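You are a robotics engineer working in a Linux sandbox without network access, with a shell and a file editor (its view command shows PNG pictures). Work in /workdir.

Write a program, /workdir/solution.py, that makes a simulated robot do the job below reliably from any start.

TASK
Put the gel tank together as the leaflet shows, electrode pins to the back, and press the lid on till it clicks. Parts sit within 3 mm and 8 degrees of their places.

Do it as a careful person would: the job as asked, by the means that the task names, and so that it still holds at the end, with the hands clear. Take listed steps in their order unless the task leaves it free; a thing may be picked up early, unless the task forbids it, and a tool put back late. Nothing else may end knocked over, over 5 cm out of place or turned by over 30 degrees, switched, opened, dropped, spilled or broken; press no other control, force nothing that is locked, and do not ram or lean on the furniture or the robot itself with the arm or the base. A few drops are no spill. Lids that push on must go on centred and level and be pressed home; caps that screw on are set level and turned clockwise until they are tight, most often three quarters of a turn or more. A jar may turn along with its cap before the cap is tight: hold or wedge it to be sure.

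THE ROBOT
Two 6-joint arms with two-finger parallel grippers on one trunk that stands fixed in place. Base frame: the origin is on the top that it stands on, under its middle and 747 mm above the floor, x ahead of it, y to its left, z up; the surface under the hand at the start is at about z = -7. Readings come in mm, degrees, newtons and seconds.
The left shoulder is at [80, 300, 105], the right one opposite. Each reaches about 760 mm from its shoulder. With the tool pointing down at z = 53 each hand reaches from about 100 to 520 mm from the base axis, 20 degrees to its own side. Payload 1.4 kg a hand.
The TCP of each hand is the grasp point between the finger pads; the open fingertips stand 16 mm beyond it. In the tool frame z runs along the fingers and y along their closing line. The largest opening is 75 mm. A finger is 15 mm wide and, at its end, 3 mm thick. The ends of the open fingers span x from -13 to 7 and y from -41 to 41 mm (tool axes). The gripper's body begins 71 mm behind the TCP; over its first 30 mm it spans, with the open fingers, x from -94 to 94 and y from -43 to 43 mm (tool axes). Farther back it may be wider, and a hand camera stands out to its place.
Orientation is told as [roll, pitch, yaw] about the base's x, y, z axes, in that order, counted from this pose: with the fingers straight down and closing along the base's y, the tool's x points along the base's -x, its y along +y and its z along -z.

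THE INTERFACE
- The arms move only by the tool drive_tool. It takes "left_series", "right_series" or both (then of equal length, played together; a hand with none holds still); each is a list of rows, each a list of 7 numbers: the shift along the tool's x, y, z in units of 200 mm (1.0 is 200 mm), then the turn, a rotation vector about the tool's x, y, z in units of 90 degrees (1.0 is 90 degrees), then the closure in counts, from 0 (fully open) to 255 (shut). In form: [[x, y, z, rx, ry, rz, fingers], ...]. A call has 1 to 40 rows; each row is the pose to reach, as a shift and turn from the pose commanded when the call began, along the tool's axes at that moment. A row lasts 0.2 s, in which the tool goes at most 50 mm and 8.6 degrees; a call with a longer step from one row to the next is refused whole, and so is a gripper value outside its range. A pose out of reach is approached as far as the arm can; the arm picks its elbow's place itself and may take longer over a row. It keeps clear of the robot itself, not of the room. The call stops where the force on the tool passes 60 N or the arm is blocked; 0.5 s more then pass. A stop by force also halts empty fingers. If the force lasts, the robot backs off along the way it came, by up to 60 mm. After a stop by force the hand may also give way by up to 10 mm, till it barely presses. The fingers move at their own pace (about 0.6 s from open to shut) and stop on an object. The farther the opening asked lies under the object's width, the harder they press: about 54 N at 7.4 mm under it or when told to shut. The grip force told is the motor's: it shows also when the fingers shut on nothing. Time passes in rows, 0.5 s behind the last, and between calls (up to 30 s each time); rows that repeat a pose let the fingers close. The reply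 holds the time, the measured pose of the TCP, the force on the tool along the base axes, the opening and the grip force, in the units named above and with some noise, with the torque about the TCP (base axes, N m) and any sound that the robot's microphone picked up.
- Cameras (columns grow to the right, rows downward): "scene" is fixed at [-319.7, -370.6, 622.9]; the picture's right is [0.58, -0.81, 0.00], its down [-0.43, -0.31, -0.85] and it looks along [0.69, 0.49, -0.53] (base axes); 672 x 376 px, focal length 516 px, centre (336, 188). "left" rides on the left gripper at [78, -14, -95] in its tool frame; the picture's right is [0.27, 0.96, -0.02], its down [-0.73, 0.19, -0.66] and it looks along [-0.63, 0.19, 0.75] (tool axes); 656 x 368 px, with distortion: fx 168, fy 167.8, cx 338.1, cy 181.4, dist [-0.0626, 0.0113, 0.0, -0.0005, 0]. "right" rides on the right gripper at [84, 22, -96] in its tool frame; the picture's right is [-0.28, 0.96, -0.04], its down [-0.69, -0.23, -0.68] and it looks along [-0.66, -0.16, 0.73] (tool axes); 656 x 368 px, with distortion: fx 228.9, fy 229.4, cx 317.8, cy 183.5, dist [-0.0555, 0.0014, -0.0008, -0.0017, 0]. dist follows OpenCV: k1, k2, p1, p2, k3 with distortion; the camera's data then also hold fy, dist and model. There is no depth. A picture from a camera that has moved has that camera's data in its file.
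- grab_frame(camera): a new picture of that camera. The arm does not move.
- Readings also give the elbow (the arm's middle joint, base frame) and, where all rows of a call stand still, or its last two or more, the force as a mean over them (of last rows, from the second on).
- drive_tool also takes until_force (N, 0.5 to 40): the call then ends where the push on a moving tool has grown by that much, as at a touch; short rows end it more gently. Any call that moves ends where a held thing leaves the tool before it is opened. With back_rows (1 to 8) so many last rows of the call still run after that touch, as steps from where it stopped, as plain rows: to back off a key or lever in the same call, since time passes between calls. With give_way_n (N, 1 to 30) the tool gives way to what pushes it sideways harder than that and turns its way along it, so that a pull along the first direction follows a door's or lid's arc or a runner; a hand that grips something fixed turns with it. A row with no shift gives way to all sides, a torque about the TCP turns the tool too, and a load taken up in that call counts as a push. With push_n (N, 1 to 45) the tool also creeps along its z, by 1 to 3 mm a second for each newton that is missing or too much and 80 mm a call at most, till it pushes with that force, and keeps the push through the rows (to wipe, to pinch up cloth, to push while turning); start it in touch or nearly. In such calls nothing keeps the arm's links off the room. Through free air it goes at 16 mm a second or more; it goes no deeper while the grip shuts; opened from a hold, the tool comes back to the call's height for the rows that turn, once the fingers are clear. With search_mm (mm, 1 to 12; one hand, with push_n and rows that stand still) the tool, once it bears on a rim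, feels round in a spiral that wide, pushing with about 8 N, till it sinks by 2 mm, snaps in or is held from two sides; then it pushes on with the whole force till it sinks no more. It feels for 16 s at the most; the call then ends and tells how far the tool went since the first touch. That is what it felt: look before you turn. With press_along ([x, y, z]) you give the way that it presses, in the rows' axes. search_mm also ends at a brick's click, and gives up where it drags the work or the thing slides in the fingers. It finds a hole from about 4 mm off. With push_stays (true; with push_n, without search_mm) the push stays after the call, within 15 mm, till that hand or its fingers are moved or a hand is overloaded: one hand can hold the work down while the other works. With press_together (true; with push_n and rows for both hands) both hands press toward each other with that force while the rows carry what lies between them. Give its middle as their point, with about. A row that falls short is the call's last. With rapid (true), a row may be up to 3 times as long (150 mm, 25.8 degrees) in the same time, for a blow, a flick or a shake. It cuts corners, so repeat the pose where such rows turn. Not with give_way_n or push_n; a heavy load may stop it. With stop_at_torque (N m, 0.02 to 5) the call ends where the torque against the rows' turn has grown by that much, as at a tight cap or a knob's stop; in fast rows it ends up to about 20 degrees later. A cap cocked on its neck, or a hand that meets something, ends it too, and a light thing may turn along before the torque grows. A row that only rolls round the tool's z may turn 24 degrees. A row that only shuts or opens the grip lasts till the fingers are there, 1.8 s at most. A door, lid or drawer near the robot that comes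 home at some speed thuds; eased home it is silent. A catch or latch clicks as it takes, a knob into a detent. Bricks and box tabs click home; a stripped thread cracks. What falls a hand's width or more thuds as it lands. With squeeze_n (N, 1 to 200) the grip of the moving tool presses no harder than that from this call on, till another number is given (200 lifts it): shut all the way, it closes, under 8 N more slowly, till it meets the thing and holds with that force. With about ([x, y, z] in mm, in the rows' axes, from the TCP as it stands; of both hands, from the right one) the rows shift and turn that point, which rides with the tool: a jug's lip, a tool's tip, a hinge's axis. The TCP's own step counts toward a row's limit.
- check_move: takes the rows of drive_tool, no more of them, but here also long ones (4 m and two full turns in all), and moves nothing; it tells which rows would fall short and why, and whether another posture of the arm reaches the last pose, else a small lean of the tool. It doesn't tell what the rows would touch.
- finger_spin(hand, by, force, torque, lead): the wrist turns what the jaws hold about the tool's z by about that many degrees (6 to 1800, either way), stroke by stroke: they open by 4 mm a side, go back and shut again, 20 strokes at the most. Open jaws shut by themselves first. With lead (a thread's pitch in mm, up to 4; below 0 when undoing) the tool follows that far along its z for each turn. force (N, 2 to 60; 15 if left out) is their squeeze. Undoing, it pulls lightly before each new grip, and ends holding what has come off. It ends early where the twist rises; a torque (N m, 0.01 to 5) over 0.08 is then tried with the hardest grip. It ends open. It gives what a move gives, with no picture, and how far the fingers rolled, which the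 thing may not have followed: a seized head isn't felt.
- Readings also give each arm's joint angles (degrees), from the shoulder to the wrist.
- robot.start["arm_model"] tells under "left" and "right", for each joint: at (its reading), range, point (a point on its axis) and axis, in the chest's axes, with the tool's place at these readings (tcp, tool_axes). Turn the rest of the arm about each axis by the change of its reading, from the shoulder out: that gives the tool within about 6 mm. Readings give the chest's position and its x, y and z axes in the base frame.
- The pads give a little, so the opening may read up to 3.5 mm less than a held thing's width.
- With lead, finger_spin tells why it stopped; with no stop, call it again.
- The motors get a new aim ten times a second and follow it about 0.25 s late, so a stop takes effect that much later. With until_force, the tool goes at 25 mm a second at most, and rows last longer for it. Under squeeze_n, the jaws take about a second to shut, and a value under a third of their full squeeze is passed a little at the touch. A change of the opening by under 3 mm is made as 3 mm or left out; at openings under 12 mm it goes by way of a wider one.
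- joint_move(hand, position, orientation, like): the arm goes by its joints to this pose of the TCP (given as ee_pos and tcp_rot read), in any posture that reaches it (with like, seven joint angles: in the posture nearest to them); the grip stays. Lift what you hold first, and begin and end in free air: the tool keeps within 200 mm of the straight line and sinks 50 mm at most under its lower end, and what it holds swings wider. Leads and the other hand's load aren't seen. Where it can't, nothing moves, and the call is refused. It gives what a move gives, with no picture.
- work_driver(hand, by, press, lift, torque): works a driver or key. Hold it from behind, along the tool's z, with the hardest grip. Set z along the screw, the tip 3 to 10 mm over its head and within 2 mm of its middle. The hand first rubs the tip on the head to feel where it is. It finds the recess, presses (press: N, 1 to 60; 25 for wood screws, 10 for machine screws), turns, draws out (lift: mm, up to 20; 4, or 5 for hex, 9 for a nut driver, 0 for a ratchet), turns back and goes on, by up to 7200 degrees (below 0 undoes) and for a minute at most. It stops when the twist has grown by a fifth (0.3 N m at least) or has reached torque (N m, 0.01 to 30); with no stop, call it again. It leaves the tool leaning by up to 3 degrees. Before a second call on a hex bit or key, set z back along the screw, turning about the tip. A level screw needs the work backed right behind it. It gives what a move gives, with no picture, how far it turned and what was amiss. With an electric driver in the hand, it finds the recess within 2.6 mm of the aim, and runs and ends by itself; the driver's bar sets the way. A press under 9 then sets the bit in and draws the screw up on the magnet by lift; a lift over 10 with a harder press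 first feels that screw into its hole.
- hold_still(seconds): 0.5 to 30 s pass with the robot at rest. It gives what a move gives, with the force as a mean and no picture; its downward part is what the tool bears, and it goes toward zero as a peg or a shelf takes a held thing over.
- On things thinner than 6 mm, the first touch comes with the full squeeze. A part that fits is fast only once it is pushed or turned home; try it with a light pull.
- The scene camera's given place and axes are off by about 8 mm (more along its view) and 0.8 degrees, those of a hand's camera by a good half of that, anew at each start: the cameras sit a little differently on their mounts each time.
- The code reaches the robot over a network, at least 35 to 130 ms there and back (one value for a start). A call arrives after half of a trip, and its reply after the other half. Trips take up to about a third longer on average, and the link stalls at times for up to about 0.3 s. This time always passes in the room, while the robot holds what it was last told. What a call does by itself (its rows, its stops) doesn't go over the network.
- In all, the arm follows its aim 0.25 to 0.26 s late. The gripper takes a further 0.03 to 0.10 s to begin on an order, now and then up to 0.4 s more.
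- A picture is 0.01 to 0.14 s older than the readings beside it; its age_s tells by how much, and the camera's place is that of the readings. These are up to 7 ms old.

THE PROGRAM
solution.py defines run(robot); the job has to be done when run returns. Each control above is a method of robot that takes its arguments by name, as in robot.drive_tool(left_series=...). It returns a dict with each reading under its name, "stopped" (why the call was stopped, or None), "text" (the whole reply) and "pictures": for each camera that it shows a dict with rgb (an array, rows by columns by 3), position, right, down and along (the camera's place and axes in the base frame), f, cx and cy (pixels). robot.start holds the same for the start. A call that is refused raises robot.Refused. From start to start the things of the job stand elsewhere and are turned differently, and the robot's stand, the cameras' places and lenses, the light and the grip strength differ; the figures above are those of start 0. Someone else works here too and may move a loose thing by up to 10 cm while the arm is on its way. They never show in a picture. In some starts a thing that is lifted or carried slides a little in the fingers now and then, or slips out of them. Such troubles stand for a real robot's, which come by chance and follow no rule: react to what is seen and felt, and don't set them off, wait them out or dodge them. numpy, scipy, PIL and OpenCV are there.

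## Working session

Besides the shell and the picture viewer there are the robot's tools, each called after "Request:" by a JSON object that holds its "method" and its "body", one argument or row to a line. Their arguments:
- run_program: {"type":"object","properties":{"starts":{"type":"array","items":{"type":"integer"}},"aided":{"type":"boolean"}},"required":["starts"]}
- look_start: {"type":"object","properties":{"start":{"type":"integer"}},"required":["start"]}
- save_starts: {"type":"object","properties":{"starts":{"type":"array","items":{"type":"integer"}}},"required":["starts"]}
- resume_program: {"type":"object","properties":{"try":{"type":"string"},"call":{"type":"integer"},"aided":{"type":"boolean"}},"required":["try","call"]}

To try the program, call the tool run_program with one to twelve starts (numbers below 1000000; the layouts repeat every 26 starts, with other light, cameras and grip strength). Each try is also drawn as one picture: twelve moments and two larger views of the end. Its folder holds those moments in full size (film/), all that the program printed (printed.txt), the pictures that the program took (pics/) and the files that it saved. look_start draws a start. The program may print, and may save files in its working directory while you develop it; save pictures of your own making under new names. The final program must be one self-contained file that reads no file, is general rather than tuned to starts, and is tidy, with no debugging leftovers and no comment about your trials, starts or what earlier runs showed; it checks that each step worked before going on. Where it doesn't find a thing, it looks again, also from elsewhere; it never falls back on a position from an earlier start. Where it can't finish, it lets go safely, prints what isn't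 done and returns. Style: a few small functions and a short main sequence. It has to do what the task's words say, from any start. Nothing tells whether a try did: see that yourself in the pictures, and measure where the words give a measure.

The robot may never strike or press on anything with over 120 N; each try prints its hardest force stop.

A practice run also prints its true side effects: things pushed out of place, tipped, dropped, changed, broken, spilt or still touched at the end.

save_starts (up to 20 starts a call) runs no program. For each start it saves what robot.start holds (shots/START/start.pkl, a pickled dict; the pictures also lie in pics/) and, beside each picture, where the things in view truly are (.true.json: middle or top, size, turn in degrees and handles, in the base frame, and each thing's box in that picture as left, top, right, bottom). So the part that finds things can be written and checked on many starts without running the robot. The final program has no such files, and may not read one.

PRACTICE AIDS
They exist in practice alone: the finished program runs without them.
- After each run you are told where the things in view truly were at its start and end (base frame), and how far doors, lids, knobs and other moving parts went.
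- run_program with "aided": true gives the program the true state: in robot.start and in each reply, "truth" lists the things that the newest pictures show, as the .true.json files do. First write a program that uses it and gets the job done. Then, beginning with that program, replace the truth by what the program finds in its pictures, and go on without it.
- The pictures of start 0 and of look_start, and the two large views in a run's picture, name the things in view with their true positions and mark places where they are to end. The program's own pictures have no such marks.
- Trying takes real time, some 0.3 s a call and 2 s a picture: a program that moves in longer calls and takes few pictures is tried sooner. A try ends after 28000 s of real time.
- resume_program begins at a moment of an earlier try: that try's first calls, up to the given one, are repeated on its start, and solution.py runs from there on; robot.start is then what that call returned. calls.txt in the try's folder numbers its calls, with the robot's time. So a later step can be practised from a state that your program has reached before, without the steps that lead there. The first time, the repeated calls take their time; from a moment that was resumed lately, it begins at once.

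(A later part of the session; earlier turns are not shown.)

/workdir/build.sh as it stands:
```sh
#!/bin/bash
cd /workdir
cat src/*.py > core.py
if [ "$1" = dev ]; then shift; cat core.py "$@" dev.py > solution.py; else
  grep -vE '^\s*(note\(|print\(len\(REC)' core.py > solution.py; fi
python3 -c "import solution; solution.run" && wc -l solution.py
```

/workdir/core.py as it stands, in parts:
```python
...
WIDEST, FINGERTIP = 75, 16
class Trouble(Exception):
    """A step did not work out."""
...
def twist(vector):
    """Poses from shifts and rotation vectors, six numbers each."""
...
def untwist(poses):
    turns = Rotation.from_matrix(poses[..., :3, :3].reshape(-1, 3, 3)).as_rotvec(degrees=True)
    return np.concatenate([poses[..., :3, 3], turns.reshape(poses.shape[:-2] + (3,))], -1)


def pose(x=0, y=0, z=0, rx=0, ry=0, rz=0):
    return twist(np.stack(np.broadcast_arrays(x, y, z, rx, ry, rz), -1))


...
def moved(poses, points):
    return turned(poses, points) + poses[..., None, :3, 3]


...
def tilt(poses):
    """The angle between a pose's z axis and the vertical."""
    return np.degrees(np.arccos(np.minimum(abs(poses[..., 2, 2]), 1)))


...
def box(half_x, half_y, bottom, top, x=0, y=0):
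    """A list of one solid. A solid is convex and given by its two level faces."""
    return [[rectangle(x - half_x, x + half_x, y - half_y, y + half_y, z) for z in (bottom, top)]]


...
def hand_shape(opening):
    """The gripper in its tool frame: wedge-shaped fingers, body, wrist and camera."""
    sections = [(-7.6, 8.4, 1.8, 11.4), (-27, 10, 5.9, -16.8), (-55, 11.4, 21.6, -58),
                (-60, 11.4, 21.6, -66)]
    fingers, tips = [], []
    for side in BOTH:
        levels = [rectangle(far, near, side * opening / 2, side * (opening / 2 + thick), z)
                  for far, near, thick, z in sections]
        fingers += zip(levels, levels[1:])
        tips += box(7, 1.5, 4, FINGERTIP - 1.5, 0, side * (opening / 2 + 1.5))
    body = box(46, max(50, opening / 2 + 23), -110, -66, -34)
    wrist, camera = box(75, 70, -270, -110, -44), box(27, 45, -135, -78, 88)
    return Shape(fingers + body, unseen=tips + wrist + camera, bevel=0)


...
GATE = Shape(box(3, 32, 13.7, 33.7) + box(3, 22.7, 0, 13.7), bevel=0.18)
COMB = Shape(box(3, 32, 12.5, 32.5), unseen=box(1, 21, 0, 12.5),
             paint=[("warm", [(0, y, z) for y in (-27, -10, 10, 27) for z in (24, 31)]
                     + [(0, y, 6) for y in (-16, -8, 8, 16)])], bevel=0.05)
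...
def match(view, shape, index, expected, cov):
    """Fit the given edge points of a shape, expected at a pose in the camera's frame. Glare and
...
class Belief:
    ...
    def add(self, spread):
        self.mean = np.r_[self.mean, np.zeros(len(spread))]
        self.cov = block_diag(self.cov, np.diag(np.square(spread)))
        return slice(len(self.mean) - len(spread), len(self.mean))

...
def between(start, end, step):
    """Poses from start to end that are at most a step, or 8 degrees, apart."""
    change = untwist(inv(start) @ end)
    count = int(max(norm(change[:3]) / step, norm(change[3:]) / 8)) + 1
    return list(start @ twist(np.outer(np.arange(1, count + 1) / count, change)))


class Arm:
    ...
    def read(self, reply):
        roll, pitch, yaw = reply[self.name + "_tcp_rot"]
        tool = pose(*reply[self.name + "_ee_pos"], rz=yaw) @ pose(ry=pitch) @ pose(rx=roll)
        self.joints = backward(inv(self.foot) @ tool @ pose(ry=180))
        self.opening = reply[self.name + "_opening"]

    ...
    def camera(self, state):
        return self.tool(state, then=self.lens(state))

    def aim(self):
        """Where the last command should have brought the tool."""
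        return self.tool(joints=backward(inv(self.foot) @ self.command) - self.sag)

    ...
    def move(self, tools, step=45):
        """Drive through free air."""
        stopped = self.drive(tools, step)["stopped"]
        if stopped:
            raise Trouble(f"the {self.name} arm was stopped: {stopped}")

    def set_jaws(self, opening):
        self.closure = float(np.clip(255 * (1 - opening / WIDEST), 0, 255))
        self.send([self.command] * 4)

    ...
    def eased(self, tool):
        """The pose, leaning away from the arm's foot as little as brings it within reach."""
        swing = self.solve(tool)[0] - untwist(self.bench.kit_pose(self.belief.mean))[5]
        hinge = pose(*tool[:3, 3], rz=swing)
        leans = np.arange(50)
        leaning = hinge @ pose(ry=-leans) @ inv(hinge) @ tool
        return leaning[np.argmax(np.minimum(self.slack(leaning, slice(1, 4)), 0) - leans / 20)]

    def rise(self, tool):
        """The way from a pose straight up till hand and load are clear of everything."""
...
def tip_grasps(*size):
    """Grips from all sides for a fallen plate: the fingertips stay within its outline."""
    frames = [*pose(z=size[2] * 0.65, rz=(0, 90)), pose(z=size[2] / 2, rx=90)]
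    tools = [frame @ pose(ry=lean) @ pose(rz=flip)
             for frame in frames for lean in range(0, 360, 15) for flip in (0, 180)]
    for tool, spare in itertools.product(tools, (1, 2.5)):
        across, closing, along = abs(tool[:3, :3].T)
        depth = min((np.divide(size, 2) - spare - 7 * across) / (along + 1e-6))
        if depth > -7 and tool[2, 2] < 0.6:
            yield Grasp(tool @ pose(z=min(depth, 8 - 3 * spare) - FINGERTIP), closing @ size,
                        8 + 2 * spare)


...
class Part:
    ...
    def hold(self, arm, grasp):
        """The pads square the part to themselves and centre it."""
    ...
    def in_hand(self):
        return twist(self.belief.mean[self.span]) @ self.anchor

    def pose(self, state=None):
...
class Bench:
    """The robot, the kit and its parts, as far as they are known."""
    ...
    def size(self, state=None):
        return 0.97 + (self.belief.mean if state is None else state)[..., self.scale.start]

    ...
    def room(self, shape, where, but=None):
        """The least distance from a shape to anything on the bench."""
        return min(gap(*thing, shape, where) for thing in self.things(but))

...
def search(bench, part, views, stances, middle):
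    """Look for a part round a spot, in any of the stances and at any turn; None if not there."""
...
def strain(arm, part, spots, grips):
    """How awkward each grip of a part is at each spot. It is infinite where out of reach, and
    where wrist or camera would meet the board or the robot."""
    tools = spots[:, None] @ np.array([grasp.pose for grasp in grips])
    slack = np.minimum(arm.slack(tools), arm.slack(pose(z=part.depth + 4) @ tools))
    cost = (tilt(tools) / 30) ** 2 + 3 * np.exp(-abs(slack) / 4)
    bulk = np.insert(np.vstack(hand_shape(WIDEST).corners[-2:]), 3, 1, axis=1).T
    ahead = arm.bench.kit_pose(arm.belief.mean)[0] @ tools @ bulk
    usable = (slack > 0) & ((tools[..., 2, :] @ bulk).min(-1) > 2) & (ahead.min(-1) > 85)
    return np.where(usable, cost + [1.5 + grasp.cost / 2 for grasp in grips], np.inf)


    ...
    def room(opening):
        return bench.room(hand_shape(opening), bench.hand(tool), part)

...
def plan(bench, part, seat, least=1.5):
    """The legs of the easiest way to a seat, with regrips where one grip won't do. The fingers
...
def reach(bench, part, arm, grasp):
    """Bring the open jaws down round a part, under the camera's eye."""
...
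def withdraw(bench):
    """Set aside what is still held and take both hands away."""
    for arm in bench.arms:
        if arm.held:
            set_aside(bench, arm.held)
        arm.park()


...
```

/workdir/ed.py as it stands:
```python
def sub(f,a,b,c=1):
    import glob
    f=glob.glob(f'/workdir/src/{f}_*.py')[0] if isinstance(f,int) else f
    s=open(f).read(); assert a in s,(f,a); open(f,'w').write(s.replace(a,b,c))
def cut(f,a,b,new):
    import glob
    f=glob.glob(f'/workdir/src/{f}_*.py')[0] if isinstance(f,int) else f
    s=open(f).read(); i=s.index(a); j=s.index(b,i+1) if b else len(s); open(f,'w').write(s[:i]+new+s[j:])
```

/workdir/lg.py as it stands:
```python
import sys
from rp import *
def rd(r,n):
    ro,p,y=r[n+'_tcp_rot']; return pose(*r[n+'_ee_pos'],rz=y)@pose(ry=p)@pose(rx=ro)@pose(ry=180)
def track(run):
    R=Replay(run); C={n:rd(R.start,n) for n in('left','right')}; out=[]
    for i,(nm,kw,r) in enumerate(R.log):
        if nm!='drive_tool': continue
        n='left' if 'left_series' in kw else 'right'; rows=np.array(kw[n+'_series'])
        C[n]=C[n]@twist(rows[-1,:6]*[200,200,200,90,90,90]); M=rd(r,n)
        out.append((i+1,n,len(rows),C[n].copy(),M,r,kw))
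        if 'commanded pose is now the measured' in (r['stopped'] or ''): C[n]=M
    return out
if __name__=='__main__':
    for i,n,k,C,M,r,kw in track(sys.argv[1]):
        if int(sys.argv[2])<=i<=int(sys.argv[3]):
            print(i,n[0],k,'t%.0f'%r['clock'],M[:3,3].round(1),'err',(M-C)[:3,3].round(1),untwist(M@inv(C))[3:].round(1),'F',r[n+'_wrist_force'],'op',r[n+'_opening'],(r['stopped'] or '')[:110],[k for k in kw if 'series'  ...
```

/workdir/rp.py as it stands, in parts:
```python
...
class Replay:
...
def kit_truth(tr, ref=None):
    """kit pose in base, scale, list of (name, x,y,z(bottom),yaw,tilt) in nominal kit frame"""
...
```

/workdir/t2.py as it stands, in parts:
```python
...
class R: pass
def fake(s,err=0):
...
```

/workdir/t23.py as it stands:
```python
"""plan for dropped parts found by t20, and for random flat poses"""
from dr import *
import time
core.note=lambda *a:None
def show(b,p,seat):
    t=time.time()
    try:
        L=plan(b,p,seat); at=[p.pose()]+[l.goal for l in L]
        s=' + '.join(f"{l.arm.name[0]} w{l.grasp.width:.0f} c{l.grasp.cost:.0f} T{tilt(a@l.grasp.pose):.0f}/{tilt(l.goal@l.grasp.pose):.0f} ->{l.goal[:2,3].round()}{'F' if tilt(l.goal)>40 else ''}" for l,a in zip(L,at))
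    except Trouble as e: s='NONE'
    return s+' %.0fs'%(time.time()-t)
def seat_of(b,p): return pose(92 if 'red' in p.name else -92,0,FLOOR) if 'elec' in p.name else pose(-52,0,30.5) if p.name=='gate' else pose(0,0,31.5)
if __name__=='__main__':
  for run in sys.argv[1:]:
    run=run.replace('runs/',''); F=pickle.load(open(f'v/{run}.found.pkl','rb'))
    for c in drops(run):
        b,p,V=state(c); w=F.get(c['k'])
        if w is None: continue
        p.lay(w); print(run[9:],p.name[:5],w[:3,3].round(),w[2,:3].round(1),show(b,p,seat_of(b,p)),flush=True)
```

View /tmp/l.png

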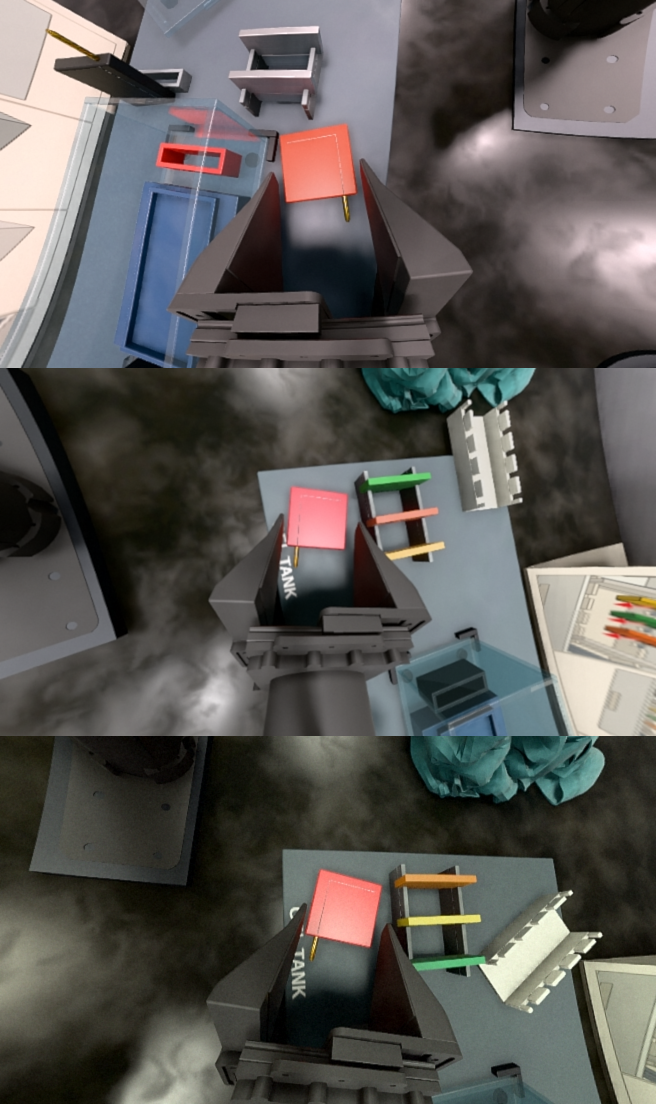

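```bash
cd /workdir && cat > t29.py <<'E'
from rp import *
from lg import rd
import re,os
np.set_printoptions(precision=0,suppress=True,linewidth=200)
rows=[]
for d in sorted(glob.glob('runs/018_*')+glob.glob('runs/021_*')):
    run=d[5:]; R=Replay(run); b=Bench(R); K,sc,_=kit_truth(R.start['truth']); seen=set()
    L=open(d+'/notes.txt').read().split('\n')
    for j,l in enumerate(L):
        m=re.match(r'\s*(\d+) pregrip \[(.*)\]',l)
        if not m: continue
        i=int(m[1]); e=np.array(m[2].split(),float); n,kw,r=R.log[i-1]
        if n!='drive_tool': continue
        a=b.arms['right_series' in kw]; a.read(r); T=rd(r,a.name); up=(T[:3,:3]@e[:3])[2]
        lean=np.degrees(np.arctan2(T[2,0],-T[2,2]))
        if lean<24: continue
        nxt=next(x for x in L[j:] if ' at [' in x); name=re.search(r'(\w+) sc',nxt)[1]; at=np.array(re.search(r' at \[([^\]]*)\]',nxt)[1].split(),float)
        key=(name,*np.round(at[:2]/30),round(lean/8))
        if key in seen: continue
        seen.add(key); Tk=inv(K)@T
        rows.append((lean,f"{run} {i} {name[:5]} lean {lean:.0f} roll {np.degrees(np.arcsin(T[2,1])):.0f} up {up:.1f} tilt {tilt(twist(at)):.0f} z {at[2]:.0f} tcpz {Tk[2,3]:.0f} heel {moved(Tk,np.array([[-94,0,-71.]]))[0]} j {a.joints[3:]} Fz {r[a.name+'_wrist_force'][2]}"))
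for _,s in sorted(rows): print(s)
E
python3 t29.py; cat t24.py
```

```text
018_start4 488 gate lean 25 roll 0 up -3.5 tilt 47 z 15 tcpz 29 heel [274. -63.  53.] j [ 67. -24.  70.] Fz -0.3
018_start4 695 gate lean 31 roll 4 up 36.6 tilt 18 z 3 tcpz 83 heel [   0. -194.   95.] j [ 68. -30. 100.] Fz 13.7
021_start4 186 elect lean 41 roll 1 up 15.6 tilt 90 z 5 tcpz 27 heel [-137. -150.   18.] j [ 90. -22.  25.] Fz 6.5
018_start18 128 elect lean 42 roll 6 up 3.2 tilt 90 z 6 tcpz 14 heel [  11. -217.    5.] j [ 58.  41. -84.] Fz 2.3
018_start15 244 elect lean 42 roll 0 up -0.2 tilt 90 z 4 tcpz 21 heel [ -47. -214.   10.] j [ 64.  39. -63.] Fz -1.0
018_start15 178 elect lean 43 roll 0 up 11.4 tilt 90 z 5 tcpz 26 heel [ -54. -197.   15.] j [ 77.  34. -47.] Fz 8.0
018_start15 200 elect lean 43 roll 0 up 6.3 tilt 90 z 4 tcpz 27 heel [ -67. -195.   15.] j [ 77.  35. -50.] Fz 3.1
021_start13 185 elect lean 43 roll -2 up 10.8 tilt 90 z 6 tcpz 27 heel [ -34. -133.   14.] j [ 94.  25. -27.] Fz 4.3
021_start15 206 elect lean 44 roll 2 up 4.6 tilt 90 z 5 tcpz 20 heel [ 389. -107.    6.] j [ 83. -25.  26.] Fz 3.4
021_start15 152 elect lean 44 roll 2 up 4.7 tilt 90 z 5 tcpz 21 heel [ 389. -107.    6.] j [ 83. -25.  26.] Fz 2.2
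021_start15 415 elect lean 44 roll 2 up 5.9 tilt 89 z 5 tcpz 20 heel [ 391. -120.    6.] j [ 83. -23.  23.] Fz 4.2
018_start20 125 elect lean 44 roll -0 up 4.0 tilt 89 z 6 tcpz 21 heel [ 375. -139.    6.] j [ 70. -36.  48.] Fz 3.2
018_start9 214 elect lean 45 roll 1 up 3.8 tilt 90 z 6 tcpz 22 heel [ 365. -168.    6.] j [ 70. -38.  49.] Fz 5.2
021_start13 453 elect lean 45 roll -2 up 1.6 tilt 90 z 28 tcpz 29 heel [323. -85.  13.] j [ 78. -34.  45.] Fz 1.4
021_start18 126 elect lean 45 roll 3 up 19.3 tilt 90 z 6 tcpz 33 heel [-144. -144.   16.] j [ 76. -38.  46.] Fz 11.1
021_start21 214 elect lean 45 roll -1 up 3.4 tilt 90 z 5 tcpz 22 heel [-384. -118.    6.] j [ 41.  45. -92.] Fz 5.6
021_start13 127 elect lean 45 roll 1 up 7.3 tilt 89 z 4 tcpz 22 heel [-386. -138.    5.] j [ 57.  44. -74.] Fz 11.2
018_start13 335 elect lean 178 roll -68 up -442.5 tilt 90 z 6 tcpz 557 heel [ -40. -755.  530.] j [  22.   23. -101.] Fz 0.9
"""plans for all fallen poses seen so far, on the layout's true bench"""
import re
from t2 import *
from t23 import show, seat_of
C=[]
for d in sorted(glob.glob('runs/01[89]_*')+glob.glob('runs/02*')):
    s=int(d.split('start')[1])%26; prev=False
    for l in open(d+'/notes.txt'):
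        if 'DROP' in l: prev=True
        if 'refound' in l and prev:
            prev=False; C.append((s,l.split('refound ')[1].split(' sc')[0],twist(np.array(re.search(r'at \[(.*?)\]',l)[1].split(),float))))
for f in glob.glob('v/017*.found.pkl'):
    for k,w in pickle.load(open(f,'rb')).items():
        if w is not None and norm(w[:2,3])>70: C.append((int(re.search(r'start(\d+)',f)[1]),['black electrode','red electrode',0,'comb','comb','comb',0,'gate'][k],w))
C=[c for c in C if tilt(c[2])>8]
for j,(s,name,w) in enumerate(C):
    if j%2!=int(sys.argv[1]): continue
    b,K=fake(s); p=min((p for p in b.parts if p.name==name),key=lambda p:0 if p.anchor is None else norm(p.pose()[:3,3]-w[:3,3])); p.lay(w)
    for k in range(3):
        r=show(b,p,seat_of(b,p))
        if 'NONE' not in r: break
    print(s,name[:5],w[:3,3].round(),w[2,:3].round(1),k,r,flush=True)
```

```bash
cd /workdir && sed -i "s#glob.glob('runs/02\*')#glob.glob('runs/021*')#" t24.py && cat t23.py | head -20 && ./build.sh dev && (python3 t2.py 0 13 0 > /tmp/o1.txt & python3 t2.py 13 26 0 > /tmp/o2.txt; wait) && python3 - <<'E'
from ed import *
sub(1,'"""The gripper in its tool frame: wedge-shaped fingers, body, wrist and camera."""','"""The gripper in its tool frame: wedge-shaped fingers, body, heel, wrist and camera."""')
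sub(1,'''    body = box(46, max(50, opening / 2 + 23), -110, -66, -34)
''','''    body, heel = box(46, max(50, opening / 2 + 23), -110, -66, -34), box(17, 30, -110, -71, -97)
''')
sub(1,'unseen=tips + wrist + camera','unseen=tips + heel + wrist + camera')
sub(6,'corners[-2:]','corners[-3:]')
sub(6,'where wrist or camera would','where heel, wrist or camera would')
sub(4,'for lean in range(0, 360, 15) for flip','for lean in range(0, 360, 9) for flip')
E
./build.sh dev && (python3 t2.py 0 13 0 > /tmp/n1.txt & python3 t2.py 13 26 0 > /tmp/n2.txt; wait); diff <(cat /tmp/o1.txt /tmp/o2.txt | sed 's/ t[0-9]*$//') <(cat /tmp/n1.txt /tmp/n2.txt| sed 's/ t[0-9]*$//'); cat /tmp/o?.txt | awk '{printf $NF" "}'; echo; cat /tmp/n?.txt | awk '{printf $NF" "}'
```

```text
"""plan for dropped parts found by t20, and for random flat poses"""
from dr import *
import time
core.note=lambda *a:None
def show(b,p,seat):
    t=time.time()
    try:
        L=plan(b,p,seat); at=[p.pose()]+[l.goal for l in L]
        s=' + '.join(f"{l.arm.name[0]} w{l.grasp.width:.0f} c{l.grasp.cost:.0f} T{tilt(a@l.grasp.pose):.0f}/{tilt(l.goal@l.grasp.pose):.0f} ->{l.goal[:2,3].round()}{'F' if tilt(l.goal)>40 else ''}" for l,a in zip(L,at))
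    except Trouble as e: s='NONE'
    return s+' %.0fs'%(time.time()-t)
def seat_of(b,p): return pose(92 if 'red' in p.name else -92,0,FLOOR) if 'elec' in p.name else pose(-52,0,30.5) if p.name=='gate' else pose(0,0,31.5)
if __name__=='__main__':
  for run in sys.argv[1:]:
    run=run.replace('runs/',''); F=pickle.load(open(f'v/{run}.found.pkl','rb'))
    for c in drops(run):
        b,p,V=state(c); w=F.get(c['k'])
        if w is None: continue
        p.lay(w); print(run[9:],p.name[:5],w[:3,3].round(),w[2,:3].round(1),show(b,p,seat_of(b,p)),flush=True)
1500 solution.py
1500 solution.py
9c9
< 8 [357. -67.] rw56L10s13/12 rw11L5s9/11 lw56L15s16/12 rw6L30s20/34 rw6L5s29/19 lw6L15s38/16 lw6L15s38/11 lw6L20s42/11 rw55L10s25/13
---
> 8 [357. -67.] rw56L10s13/12 rw11L5s9/11 lw56L15s16/12 rw6L27s22/31 rw6L5s29/19 lw6L15s38/16 lw6L15s38/11 lw6L20s42/11 rw55L10s25/13
25c25
< 24 [362. -14.] lw11L0s21/21+lw11L5s21/16 rw56L0s14/13 lw56L10s19/13 rw6L15s37/15 rw6L5s29/15 lw6L10s33/15 lw6L10s34/12 lw6L15s38/13 rw55L15s20/13
---
> 24 [362. -14.] lw11L0s21/21+lw11L5s21/16 rw56L0s14/13 lw56L15s28/20 rw6L15s37/15 rw6L5s29/15 lw6L10s33/15 lw6L10s34/12 lw6L15s38/13 rw55L15s20/13
t9 t5 t6 t6 t6 t6 t6 t6 t22 t6 t6 t26 t7 t5 t7 t6 t6 t15 t6 t6 t6 t6 t6 t5 t6 t9 
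t11 t7 t9 t8 t8 t8 t7 t8 t26 t8 t8 t30 t10 t7 t10 t8 t8 t18 t8 t8 t8 t8 t8 t6 t9 t11 
```

```bash
cd /workdir && (timeout 560 python3 t24.py 0 > /tmp/f0.txt 2>&1 & timeout 560 python3 t24.py 1 > /tmp/f1.txt 2>&1; wait); cat /tmp/f0.txt /tmp/f1.txt | sed -E 's/ +/ /g; s/\. / /g; s/\[ /[/g' | cut -c1-150 | sort -k2,2
```

```text
13 black [152 120 27.] [0 1 0.] 0 r w11 c10 T18/18 ->[169 -121.]F + r w11 c1 T45/45 ->[-90 -110.] + l w11 c0 T5/5 ->[-92 0.] 6s
13 black [25 -134 -1.] [-0.7 -0.2 0.7] 2 NONE 5s
15 black [-178 -92 20.] [-1 -0 -0.2] 2 NONE 7s
18 black [115 107 5.] [-1 0 0.] 2 NONE 8s
18 black [131 119 4.] [-1 0 0.] 2 NONE 7s
20 black [138 94 13.] [1 0.3 0 ] 2 NONE 6s
21 black [-145 -154 6.] [1 0.2 -0.1] 2 NONE 6s
21 black [-176 -89 19.] [-1 0.1 -0.2] 2 NONE 7s
4 black [194 48 28.] [-0 -1 0.] 0 r w11 c10 T9/9 ->[48 110.]F + r w11 c1 T45/45 ->[-92 0.] 9s
7 black [175 68 26.] [0 1 0.3] 0 r w11 c10 T9/9 ->[168 -110.]F + r w11 c1 T45/45 ->[-90 -110.] + l w11 c0 T10/10 ->[-92 0.] 8s
7 black [80 84 5.] [-1 -0 0.] 2 NONE 8s
9 black [-158 -99 6.] [-1 -0 0.] 2 NONE 6s
9 black [-174 -46 10.] [0.1 -0.3 0.9] 0 l w11 c0 T9/15 ->[-92 0.] 2s
21 comb [-253 -30 25.] [1 -0 0.2] 0 l w64 c10 T31/45 ->[0 0.] 5s
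7 comb [-211 -23 4.] [-1 -0.1 0.3] 2 NONE 4s
7 comb [-239 -24 28.] [-0.9 0 0.4] 0 l w64 c10 T28/36 ->[0 0.] 6s
7 comb [-265 -30 20.] [-0.7 0 0.7] 0 l w64 c10 T9/36 ->[0 0.] 11s
9 comb [-211 -36 9.] [-0.5 0.3 0.8] 0 l w6 c0 T32/30 ->[0 0.] 1s
13 gate [157 -61 12.] [0.2 -0.1 1 ] 0 r w6 c0 T14/10 ->[-52 0.] 2s
15 gate [147 -60 19.] [-0 0.2 1 ] 0 r w6 c0 T16/5 ->[-52 0.] 2s
15 gate [149 -81 21.] [-0 -0.9 0.5] 0 r w6 c0 T14/45 ->[-52 0.] 3s
18 gate [125 -63 0.] [0.7 -0 0.7] 0 r w64 c2 T25/20 ->[210 40.] + r w6 c0 T10/10 ->[-52 0.] 3s
18 gate [157 -62 12.] [0 0.2 1 ] 0 r w6 c0 T2/10 ->[-52 0.] 1s
18 gate [85 18 51.] [-1 -0 0.2] 0 r w34 c10 T13/0 ->[-18 -122.]F + l w64 c10 T0/0 ->[-253 -110.]F + l w64 c10 T36/54 ->[-52 0.] 36s
20 gate [150 -61 5.] [-0.2 -0 1 ] 0 r w6 c0 T12/5 ->[-52 0.] 2s
21 gate [157 -58 12.] [0 -0.2 1 ] 0 r w6 c0 T14/0 ->[-52 0.] 2s
21 gate [158 -62 12.] [0 -0.2 1 ] 0 r w6 c0 T14/0 ->[-52 0.] 2s
4 gate [160 -62 14.] [-0.1 0.3 1 ] 0 r w6 c0 T7/10 ->[-52 0.] 2s
4 gate [172 -61 9.] [-0.5 -0 0.9] 0 r w6 c1 T40/30 ->[-52 0.] 13s
7 gate [137 -58 0.] [-0.4 0 0.9] 0 l w6 c1 T38/30 ->[-52 0.] 18s
7 gate [145 -58 18.] [0.1 -0.2 1 ] 0 r w6 c0 T19/5 ->[-52 0.] 2s
7 gate [175 -59 20.] [-0.2 0.2 1 ] 0 r w6 c0 T20/5 ->[-52 0.] 2s
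9 gate [145 -52 0.] [0.7 0 0.7] 0 r w64 c13 T1/45 ->[90 -110.] + r w6 c0 T5/5 ->[-52 0.] 17s
9 gate [157 -63 12.] [0 0.3 1 ] 0 r w6 c0 T5/10 ->[-52 0.] 2s
13 red e [-142 -108 6.] [1 0 0.1] 2 NONE 6s
13 red e [-203 -11 -2.] [-0.9 -0 0.3] 0 r w56 c10 T25/45 ->[270 -110.] + r w11 c0 T5/5 ->[92 0.] 10s
15 red e [154 128 14.] [1 0.2 -0.2] 2 NONE 7s
15 red e [157 81 3.] [-0.7 -0 0.7] 0 r w56 c10 T6/36 ->[270 -110.] + r w11 c0 T0/0 ->[92 0.] 14s
15 red e [216 134 6.] [1 -0 0.] 2 NONE 7s
18 red e [-158 -111 16.] [1 -0.1 -0.1] 2 NONE 7s
18 red e [-164 -112 6.] [1 -0 -0.] 2 NONE 7s
18 red e [-94 -82 6.] [1 -0 0.] 2 NONE 8s
20 red e [-153 -110 16.] [1 -0.1 0 ] 2 NONE 7s
20 red e [-171 -94 19.] [1 -0 -0.2] 2 NONE 7s
4 red e [-180 23 5.] [-0.9 -0 0.5] 0 l w56 c10 T34/27 ->[-210 -110.] + r w11 c0 T0/0 ->[92 0.] 8s
4 red e [-189 -38 5.] [-0.8 -0 0.6] 0 l w56 c10 T23/27 ->[-210 -110.] + r w11 c0 T0/0 ->[92 0.] 11s
4 red e [-200 -34 28.] [0 -1 0.] 0 r w11 c10 T19/18 ->[131 -99.]F + r w11 c1 T45/45 ->[92 0.] 11s
7 red e [-143 -104 6.] [1 0 -0.] 2 NONE 6s
9 red e [160 79 2.] [-0.7 -0 0.7] 0 r w56 c10 T6/36 ->[270 -110.] + r w11 c0 T0/0 ->[92 0.] 12s
```

```bash
cd /workdir && python3 - <<'E'
from ed import *
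sub(4,'pose(z=size[2] * 0.65, rz=(0, 90))','pose(z=size[2] - 11, rz=(0, 90))')
E
./build.sh dev; python3 - <<'E'
from t2 import *
np.set_printoptions(precision=1,suppress=True)
for s in (8,11,17):
    b,K=fake(s)
    for g in b.gates:
        if g.anchor is not None: print(s,untwist(g.pose()),round(b.room(GATE,g.pose(),g),1))
E
(timeout 500 python3 t24.py 0 > /tmp/f0.txt 2>&1 & timeout 500 python3 t24.py 1 > /tmp/f1.txt 2>&1; wait); cat /tmp/f0.txt /tmp/f1.txt | sed -E 's/ +/ /g; s/\. / /g; s/\[ /[/g' | cut -c1-150 | sort -k2,2 | grep -E "NONE|c1[03]"; grep -E '^(8|11|17) ' /tmp/n?.txt
```

```text
1500 solution.py
8 [ 137.9  -65.4   -0.3   -0.    -0.  -179. ] -0.3
8 [ 194.   -58.5    3.9   -0.    -0.  -180. ] -0.4
11 [136.7 -47.9   0.2   0.    0.   -1. ] 0.2
11 [ 192.8  -60.8    4.5   -0.    -0.  -180. ] 0.2
17 [ 156.5  -61.3    4.4   -0.    -0.  -180. ] 0.1
17 [220.  -76.2   0.1   0.    0.  175. ] 0.1
13 black [152 120 27.] [0 1 0.] 0 r w11 c10 T27/27 ->[251 -99.]F + r w11 c1 T45/45 ->[-90 -110.] + l w11 c0 T5/5 ->[-92 0.] 8s
13 black [25 -134 -1.] [-0.7 -0.2 0.7] 2 NONE 14s
15 black [-178 -92 20.] [-1 -0 -0.2] 0 r w56 c10 T16/9 ->[129 -93.]F + l w56 c10 T36/54 ->[-270 -110.] + l w11 c0 T5/5 ->[-92 0.] 30s
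18 black [115 107 5.] [-1 0 0.] 0 r w56 c10 T9/9 ->[129 -93.]F + l w56 c10 T36/54 ->[-210 -110.] + l w11 c0 T5/5 ->[-92 0.] 8s
18 black [131 119 4.] [-1 0 0.] 0 r w56 c13 T1/0 ->[-72 -117.]F + r w56 c10 T36/54 ->[270 40.] + r w56 c0 T10/10 ->[-92 0.] 32s
20 black [138 94 13.] [1 0.3 0 ] 0 r w56 c10 T2/18 ->[-69 -93.]F + r w56 c10 T36/54 ->[90 110.] + r w11 c0 T10/10 ->[-92 0.] 21s
21 black [-145 -154 6.] [1 0.2 -0.1] 0 l w56 c10 T12/9 ->[-228 -117.]F + l w56 c10 T36/54 ->[-210 -110.] + r w11 c0 T0/0 ->[-92 0.] 13s
21 black [-176 -89 19.] [-1 0.1 -0.2] 0 l w56 c10 T12/0 ->[-167 36.]F + l w56 c10 T36/54 ->[-270 -110.] + l w11 c0 T10/10 ->[-92 0.] 27s
4 black [194 48 28.] [-0 -1 0.] 0 r w11 c10 T45/45 ->[90 -110.] + r w11 c0 T5/5 ->[-92 0.] 6s
7 black [175 68 26.] [0 1 0.3] 0 r w11 c10 T9/9 ->[168 -110.]F + r w11 c1 T45/45 ->[-90 -110.] + l w11 c0 T10/10 ->[-92 0.] 8s
7 black [80 84 5.] [-1 -0 0.] 0 r w56 c10 T9/9 ->[129 -93.]F + l w56 c10 T36/54 ->[-210 -110.] + l w11 c0 T10/10 ->[-92 0.] 17s
9 black [-158 -99 6.] [-1 -0 0.] 0 l w56 c10 T0/0 ->[-227 -114.]F + l w56 c10 T36/54 ->[-210 40.] + l w11 c0 T10/10 ->[-92 0.] 23s
21 comb [-253 -30 25.] [1 -0 0.2] 0 l w64 c10 T31/45 ->[0 0.] 6s
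7 comb [-211 -23 4.] [-1 -0.1 0.3] 2 NONE 4s
7 comb [-239 -24 28.] [-0.9 0 0.4] 0 l w64 c10 T28/36 ->[0 0.] 6s
7 comb [-265 -30 20.] [-0.7 0 0.7] 0 l w64 c10 T9/36 ->[0 0.] 11s
18 gate [85 18 51.] [-1 -0 0.2] 0 r w34 c10 T13/0 ->[-18 -122.]F + l w64 c10 T0/0 ->[-253 -110.]F + l w64 c10 T36/54 ->[-52 0.] 33s
9 gate [145 -52 0.] [0.7 0 0.7] 0 r w64 c10 T1/45 ->[90 -110.] + r w6 c0 T5/5 ->[-52 0.] 18s
13 red e [-142 -108 6.] [1 0 0.1] 0 r w56 c10 T8/0 ->[231 -93.]F + r w56 c10 T36/54 ->[90 -110.] + r w11 c0 T5/5 ->[92 0.] 11s
13 red e [-203 -11 -2.] [-0.9 -0 0.3] 0 r w56 c10 T16/54 ->[270 -110.] + r w56 c0 T0/0 ->[92 0.] 11s
15 red e [154 128 14.] [1 0.2 -0.2] 0 r w56 c10 T25/36 ->[-97 -152.]F + r w56 c10 T0/0 ->[228 -103.]F + r w56 c10 T36/54 ->[90 -110.] + r w11 c0 T0/0 
15 red e [157 81 3.] [-0.7 -0 0.7] 0 r w56 c10 T3/45 ->[90 -110.] + r w56 c0 T0/0 ->[92 0.] 20s
15 red e [216 134 6.] [1 -0 0.] 0 r w56 c10 T19/18 ->[-237 -137.]F + l w56 c10 T36/54 ->[-210 -110.] + r w11 c0 T0/0 ->[92 0.] 41s
18 red e [-158 -111 16.] [1 -0.1 -0.1] 0 r w56 c10 T16/9 ->[48 117.]F + r w56 c10 T36/54 ->[270 40.] + r w11 c0 T0/0 ->[92 0.] 25s
18 red e [-164 -112 6.] [1 -0 -0.] 0 r w56 c10 T36/54 ->[270 40.] + r w11 c0 T0/0 ->[92 0.] 6s
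18 red e [-94 -82 6.] [1 -0 0.] 0 r w56 c10 T1/0 ->[-63 -83.]F + r w56 c10 T36/54 ->[270 40.] + r w11 c0 T0/0 ->[92 0.] 26s
20 red e [-153 -110 16.] [1 -0.1 0 ] 0 r w56 c10 T15/9 ->[228 -103.]F + r w56 c10 T36/54 ->[210 40.] + r w11 c0 T0/0 ->[92 0.] 17s
20 red e [-171 -94 19.] [1 -0 -0.2] 0 r w56 c10 T17/9 ->[228 -103.]F + r w56 c10 T36/54 ->[210 40.] + r w11 c0 T0/0 ->[92 0.] 18s
4 red e [-180 23 5.] [-0.9 -0 0.5] 0 l w56 c10 T34/27 ->[-210 -110.] + r w11 c0 T0/0 ->[92 0.] 9s
4 red e [-189 -38 5.] [-0.8 -0 0.6] 0 l w56 c10 T5/45 ->[-210 -110.] + r w11 c0 T0/0 ->[92 0.] 15s
4 red e [-200 -34 28.] [0 -1 0.] 0 r w11 c10 T19/18 ->[131 -99.]F + r w11 c1 T45/45 ->[92 0.] 12s
7 red e [-143 -104 6.] [1 0 -0.] 0 l w56 c10 T18/18 ->[-129 -93.]F + r w56 c10 T36/54 ->[210 40.] + r w11 c0 T0/0 ->[92 0.] 15s
9 red e [160 79 2.] [-0.7 -0 0.7] 0 r w56 c10 T3/45 ->[270 -110.] + r w11 c0 T0/0 ->[92 0.] 13s
/tmp/n1.txt:8 [357. -67.] rw56L10s13/12 rw11L5s9/11 lw56L15s16/12 rw6L27s22/31 rw6L5s29/19 lw6L15s38/16 lw6L15s38/11 lw6L20s42/11 rw55L10s25/13 t26
/tmp/n1.txt:11 [340. -29.] lw11L5s27/18 rw56L0s15/17 lw56L5s21/9 rw6L35s23/47+lw6L5s29/15 rw6L5s30/19 lw6L5s30/12 lw6L10s35/14 lw6L10s35/10 rw55L10s25/13 t30
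/tmp/n2.txt:17 [364.  -1.] rw56L20s3/15 lw11L0s23/21+rw11L5s19/18 lw56L5s19/10 rw6L15s38/14 rw64L0s9/10 lw6L5s29/12 lw6L10s35/15 lw6L10s35/11 rw55L15s25/13 t18
```

```bash
cd /workdir; n=$(grep -n "DROP gate" runs/021_start18/notes.txt | cut -d: -f1); tail -n +$n runs/021_start18/notes.txt | sed -E 's/ +/ /g; s/array//g; s/ op .*//' | head -42 | cut -c1-130
```

```text
520 TROUBLE DROP gate gate sc 0.68 at [119.2 -48.4 140.8 0.1 0.2 -0.3]
550 sighting gate 0.51 room -2.8 [85.2 18.1 51.3 -0.5 77.1 -0.0]
550 refound gate sc 0.68 at [85.2 18.1 51.3 -0.5 77.1 -0.0]
550 plan [('right', 34, 90, ([ 13.2, 110.0])), ('right', 64, 45, ([-210.0, -110.0])), ('left', 6, 5, ([-52.3, 0.2]))] gate sc 0.68
552 sight gate sc 0.22 at [85.2 18.1 51.3 -0.5 77.1 -0.0]
552 TROUBLE the gate is not where it was gate sc 0.22 at [85.2 18.1 51.3 -0.5 77.1 -0.0]
595 sighting gate 0.48 room 6.6 [-143.9 -10.5 11.1 -40.0 0.9 -175.4]
595 sighting gate 0.49 room 6.7 [-144.1 -11.0 10.7 0.4 25.7 0.2]
595 sighting gate 0.47 room 6.6 [-143.3 -12.4 9.9 -1.2 23.9 0.3]
595 sighting gate 0.49 room 6.7 [-143.8 3.2 10.1 -0.9 24.7 0.4]
595 refound gate sc 0.22 at [-143.3 -12.4 9.9 -1.2 23.9 0.3]
595 plan [('left', 64, 45, ([-52.3, 0.2]))] gate sc 0.22 at [-143.3 -12.4 9.9 -1.2 23.9 0.3]
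597 sight gate sc 0.25 at [-143.3 -12.4 9.9 -1.2 23.9 0.3]
597 TROUBLE the gate is not where it was gate sc 0.25 at [-143.3 -12.4 9.9 -1.2 23.9 0.3]
609 sighting gate 0.47 room -3.2 [-116.3 -9.0 5.6 24.8 -3.5 -178.0]
609 sighting gate 0.50 room -2.5 [-117.2 -6.3 6.4 1.0 -14.5 0.4]
609 sighting gate 0.50 room -2.5 [-117.2 -2.2 6.3 22.5 1.9 -178.4]
609 sighting gate 0.46 room -2.6 [-117.2 4.6 6.4 2.7 -14.3 0.2]
609 sighting gate 0.49 room -2.5 [-116.4 -14.5 5.8 -0.7 -15.7 0.2]
609 refound gate sc 0.25 at [-117.2 -6.3 6.4 1.0 -14.5 0.4]
609 TROUBLE no grip brings the gate to its place gate sc 0.25 at [-117.2 -6.3 6.4 1.0 -14.5 0.4]
621 sighting gate 0.45 room -5.7 [-15.8 -62.8 -12.7 -12.9 11.9 91.2]
621 sighting gate 0.59 room -8.0 [-54.9 -59.3 -14.3 -8.9 3.4 89.3]
621 sighting gate 0.52 room -6.2 [-49.8 -61.7 -10.0 -15.0 -0.3 85.9]
621 refound gate sc 0.25 at [-54.9 -59.3 -14.3 -8.9 3.4 89.3]
621 TROUBLE no grip brings the gate to its place gate sc 0.25 at [-54.9 -59.3 -14.3 -8.9 3.4 89.3]
647 sighting gate 0.48 room -3.7 [-67.2 -43.5 -2.8 28.9 -28.5 87.4]
647 sighting gate 0.49 room -4.0 [-70.8 -44.0 -0.8 33.8 -25.9 88.7]
647 sighting gate 0.50 room -3.9 [-40.4 -46.3 -6.3 35.2 -21.8 89.5]
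647 refound gate sc 0.25 at [-40.4 -46.3 -6.3 35.2 -21.8 89.5]
647 TROUBLE no grip brings the gate to its place gate sc 0.25 at [-40.4 -46.3 -6.3 35.2 -21.8 89.5]
673 sighting gate 0.46 room -4.0 [-40.7 -45.6 -6.8 35.5 -22.1 89.4]
673 refound gate sc 0.25 at [-40.7 -45.6 -6.8 35.5 -22.1 89.4]
673 TROUBLE no grip brings the gate to its place gate sc 0.25 at [-40.7 -45.6 -6.8 35.5 -22.1 89.4]
685 sighting gate 0.52 room -4.1 [-12.5 -48.6 3.5 17.8 -15.7 89.8]
685 refound gate sc 0.25 at [-12.5 -48.6 3.5 17.8 -15.7 89.8]
685 TROUBLE no grip brings the gate to its place gate sc 0.25 at [-12.5 -48.6 3.5 17.8 -15.7 89.8]
698 sighting gate 0.51 room -3.8 [ 49.7 -46.9 -0.6 18.9 -18.9 88.4]
698 sighting gate 0.48 room -3.3 [ 41.3 -47.7 -0.1 19.2 -16.2 87.6]
698 sighting gate 0.47 room -4.0 [ 19.3 -47.3 -0.2 18.5 -18.1 88.0]
698 sighting gate 0.47 room -4.0 [ 11.2 -47.7 -0.1 17.8 -17.3 88.2]
698 sighting gate 0.51 room -3.6 [ 58.7 -47.0 -0.8 18.7 -18.4 88.9]
```

```bash
cd /workdir && grep -H -A14 "held thing left" runs/01[568]_*/notes.txt | grep -E "held thing|refound" | sed -E 's/ +/ /g; s/TROUBLE.*measured one/LEFT/; s/ op .*//; s/.notes.txt//' | cut -c1-130; cat > ex8.py <<'E'

# recovery experiment: electrodes, tray and lid are let fall once; gates and combs are skipped
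_pick, _fit, _dropped = pick, fit, set()
def pick(bench, part, arm, grasp):
    if id(part) in _dropped:
        return _pick(bench, part, arm, grasp)
    _dropped.add(id(part)); r = bench.robot.start
    rng = np.random.default_rng(len(_dropped) + int(abs(r['left_ee_pos'][0] * 977 + r['right_ee_pos'][2] * 131 + r['pictures']['left']['f'] * 50)))
    goal = plan(bench, part, part.homes[-1])[0].goal
    reach(bench, part, arm, grasp); arm.set_jaws(0); part.hold(arm, grasp)
    up = between(arm.aim(), arm.rise(arm.aim())[-1], 10)
    path = up + between(up[-1], arm.rise(goal @ inv(part.in_hand()))[-1], 10)
    arm.move(path[:rng.integers(7, 15) if part in bench.electrodes else rng.integers(4, 9)], 20)
    arm.set_jaws(min(arm.opening + 6, WIDEST)); arm.move([arm.eased(pose(z=40) @ arm.aim())]); arm.set_jaws(0)
    raise Trouble(f'DROP {part.name}')
def fit(bench, part, seat):
    if part.shape in (GATE, COMB): return
    try: _fit(bench, part, seat)
    except Trouble as e:
        print(len(REC.log), 'GAVE UP', e); withdraw(bench)
E
./build.sh dev ex8.py
```

```text
runs/015_start12:139 LEFT black electrode sc 0.83 at [ 88.4 57.9 99.2 -1.2 2.8 -148.2]
runs/015_start12-151 refound black electrode sc 0.83 at [ 120.7 99.3 -0.2 -0.3 0.1 -161.4]
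runs/016_start44:338 LEFT lid sc 0.85 at [ 312.6 -39.5 28.4 -0.9 0.8 -107.4]
runs/016_start44-350 refound lid sc 0.85 at [ 313.4 -42.2 -0.1 -0.6 0.7 -108.2]
runs/016_start53:162 LEFT tray sc 0.7 at [ 30.2 -112.0 85.1 0.0 -0.3 15.1]
runs/016_start53-174 refound tray sc 0.7 at [ 30.1 -111.4 0.2 0.4 0.1 13.4]
runs/018_start18:745 LEFT lid sc 0.82 at [ 314.7 -38.5 20.5 -0.4 -0.3 -107.5]
runs/018_start18-757 refound lid sc 0.82 at [ 313.9 -43.3 -0.2 -0.1 -0.5 -108.0]
runs/018_start4:100 LEFT red electrode sc 0.7 at [-169.3 26.2 103.1 92.0 13.1 -140.4]
runs/018_start4-112 refound red electrode sc 0.7 at [-189.5 40.2 7.8 79.1 27.8 -134.3]
runs/018_start4:125 LEFT red electrode sc 0.63 at [-188.2 39.0 102.0 78.7 27.5 -134.6]
1520 solution.py
```

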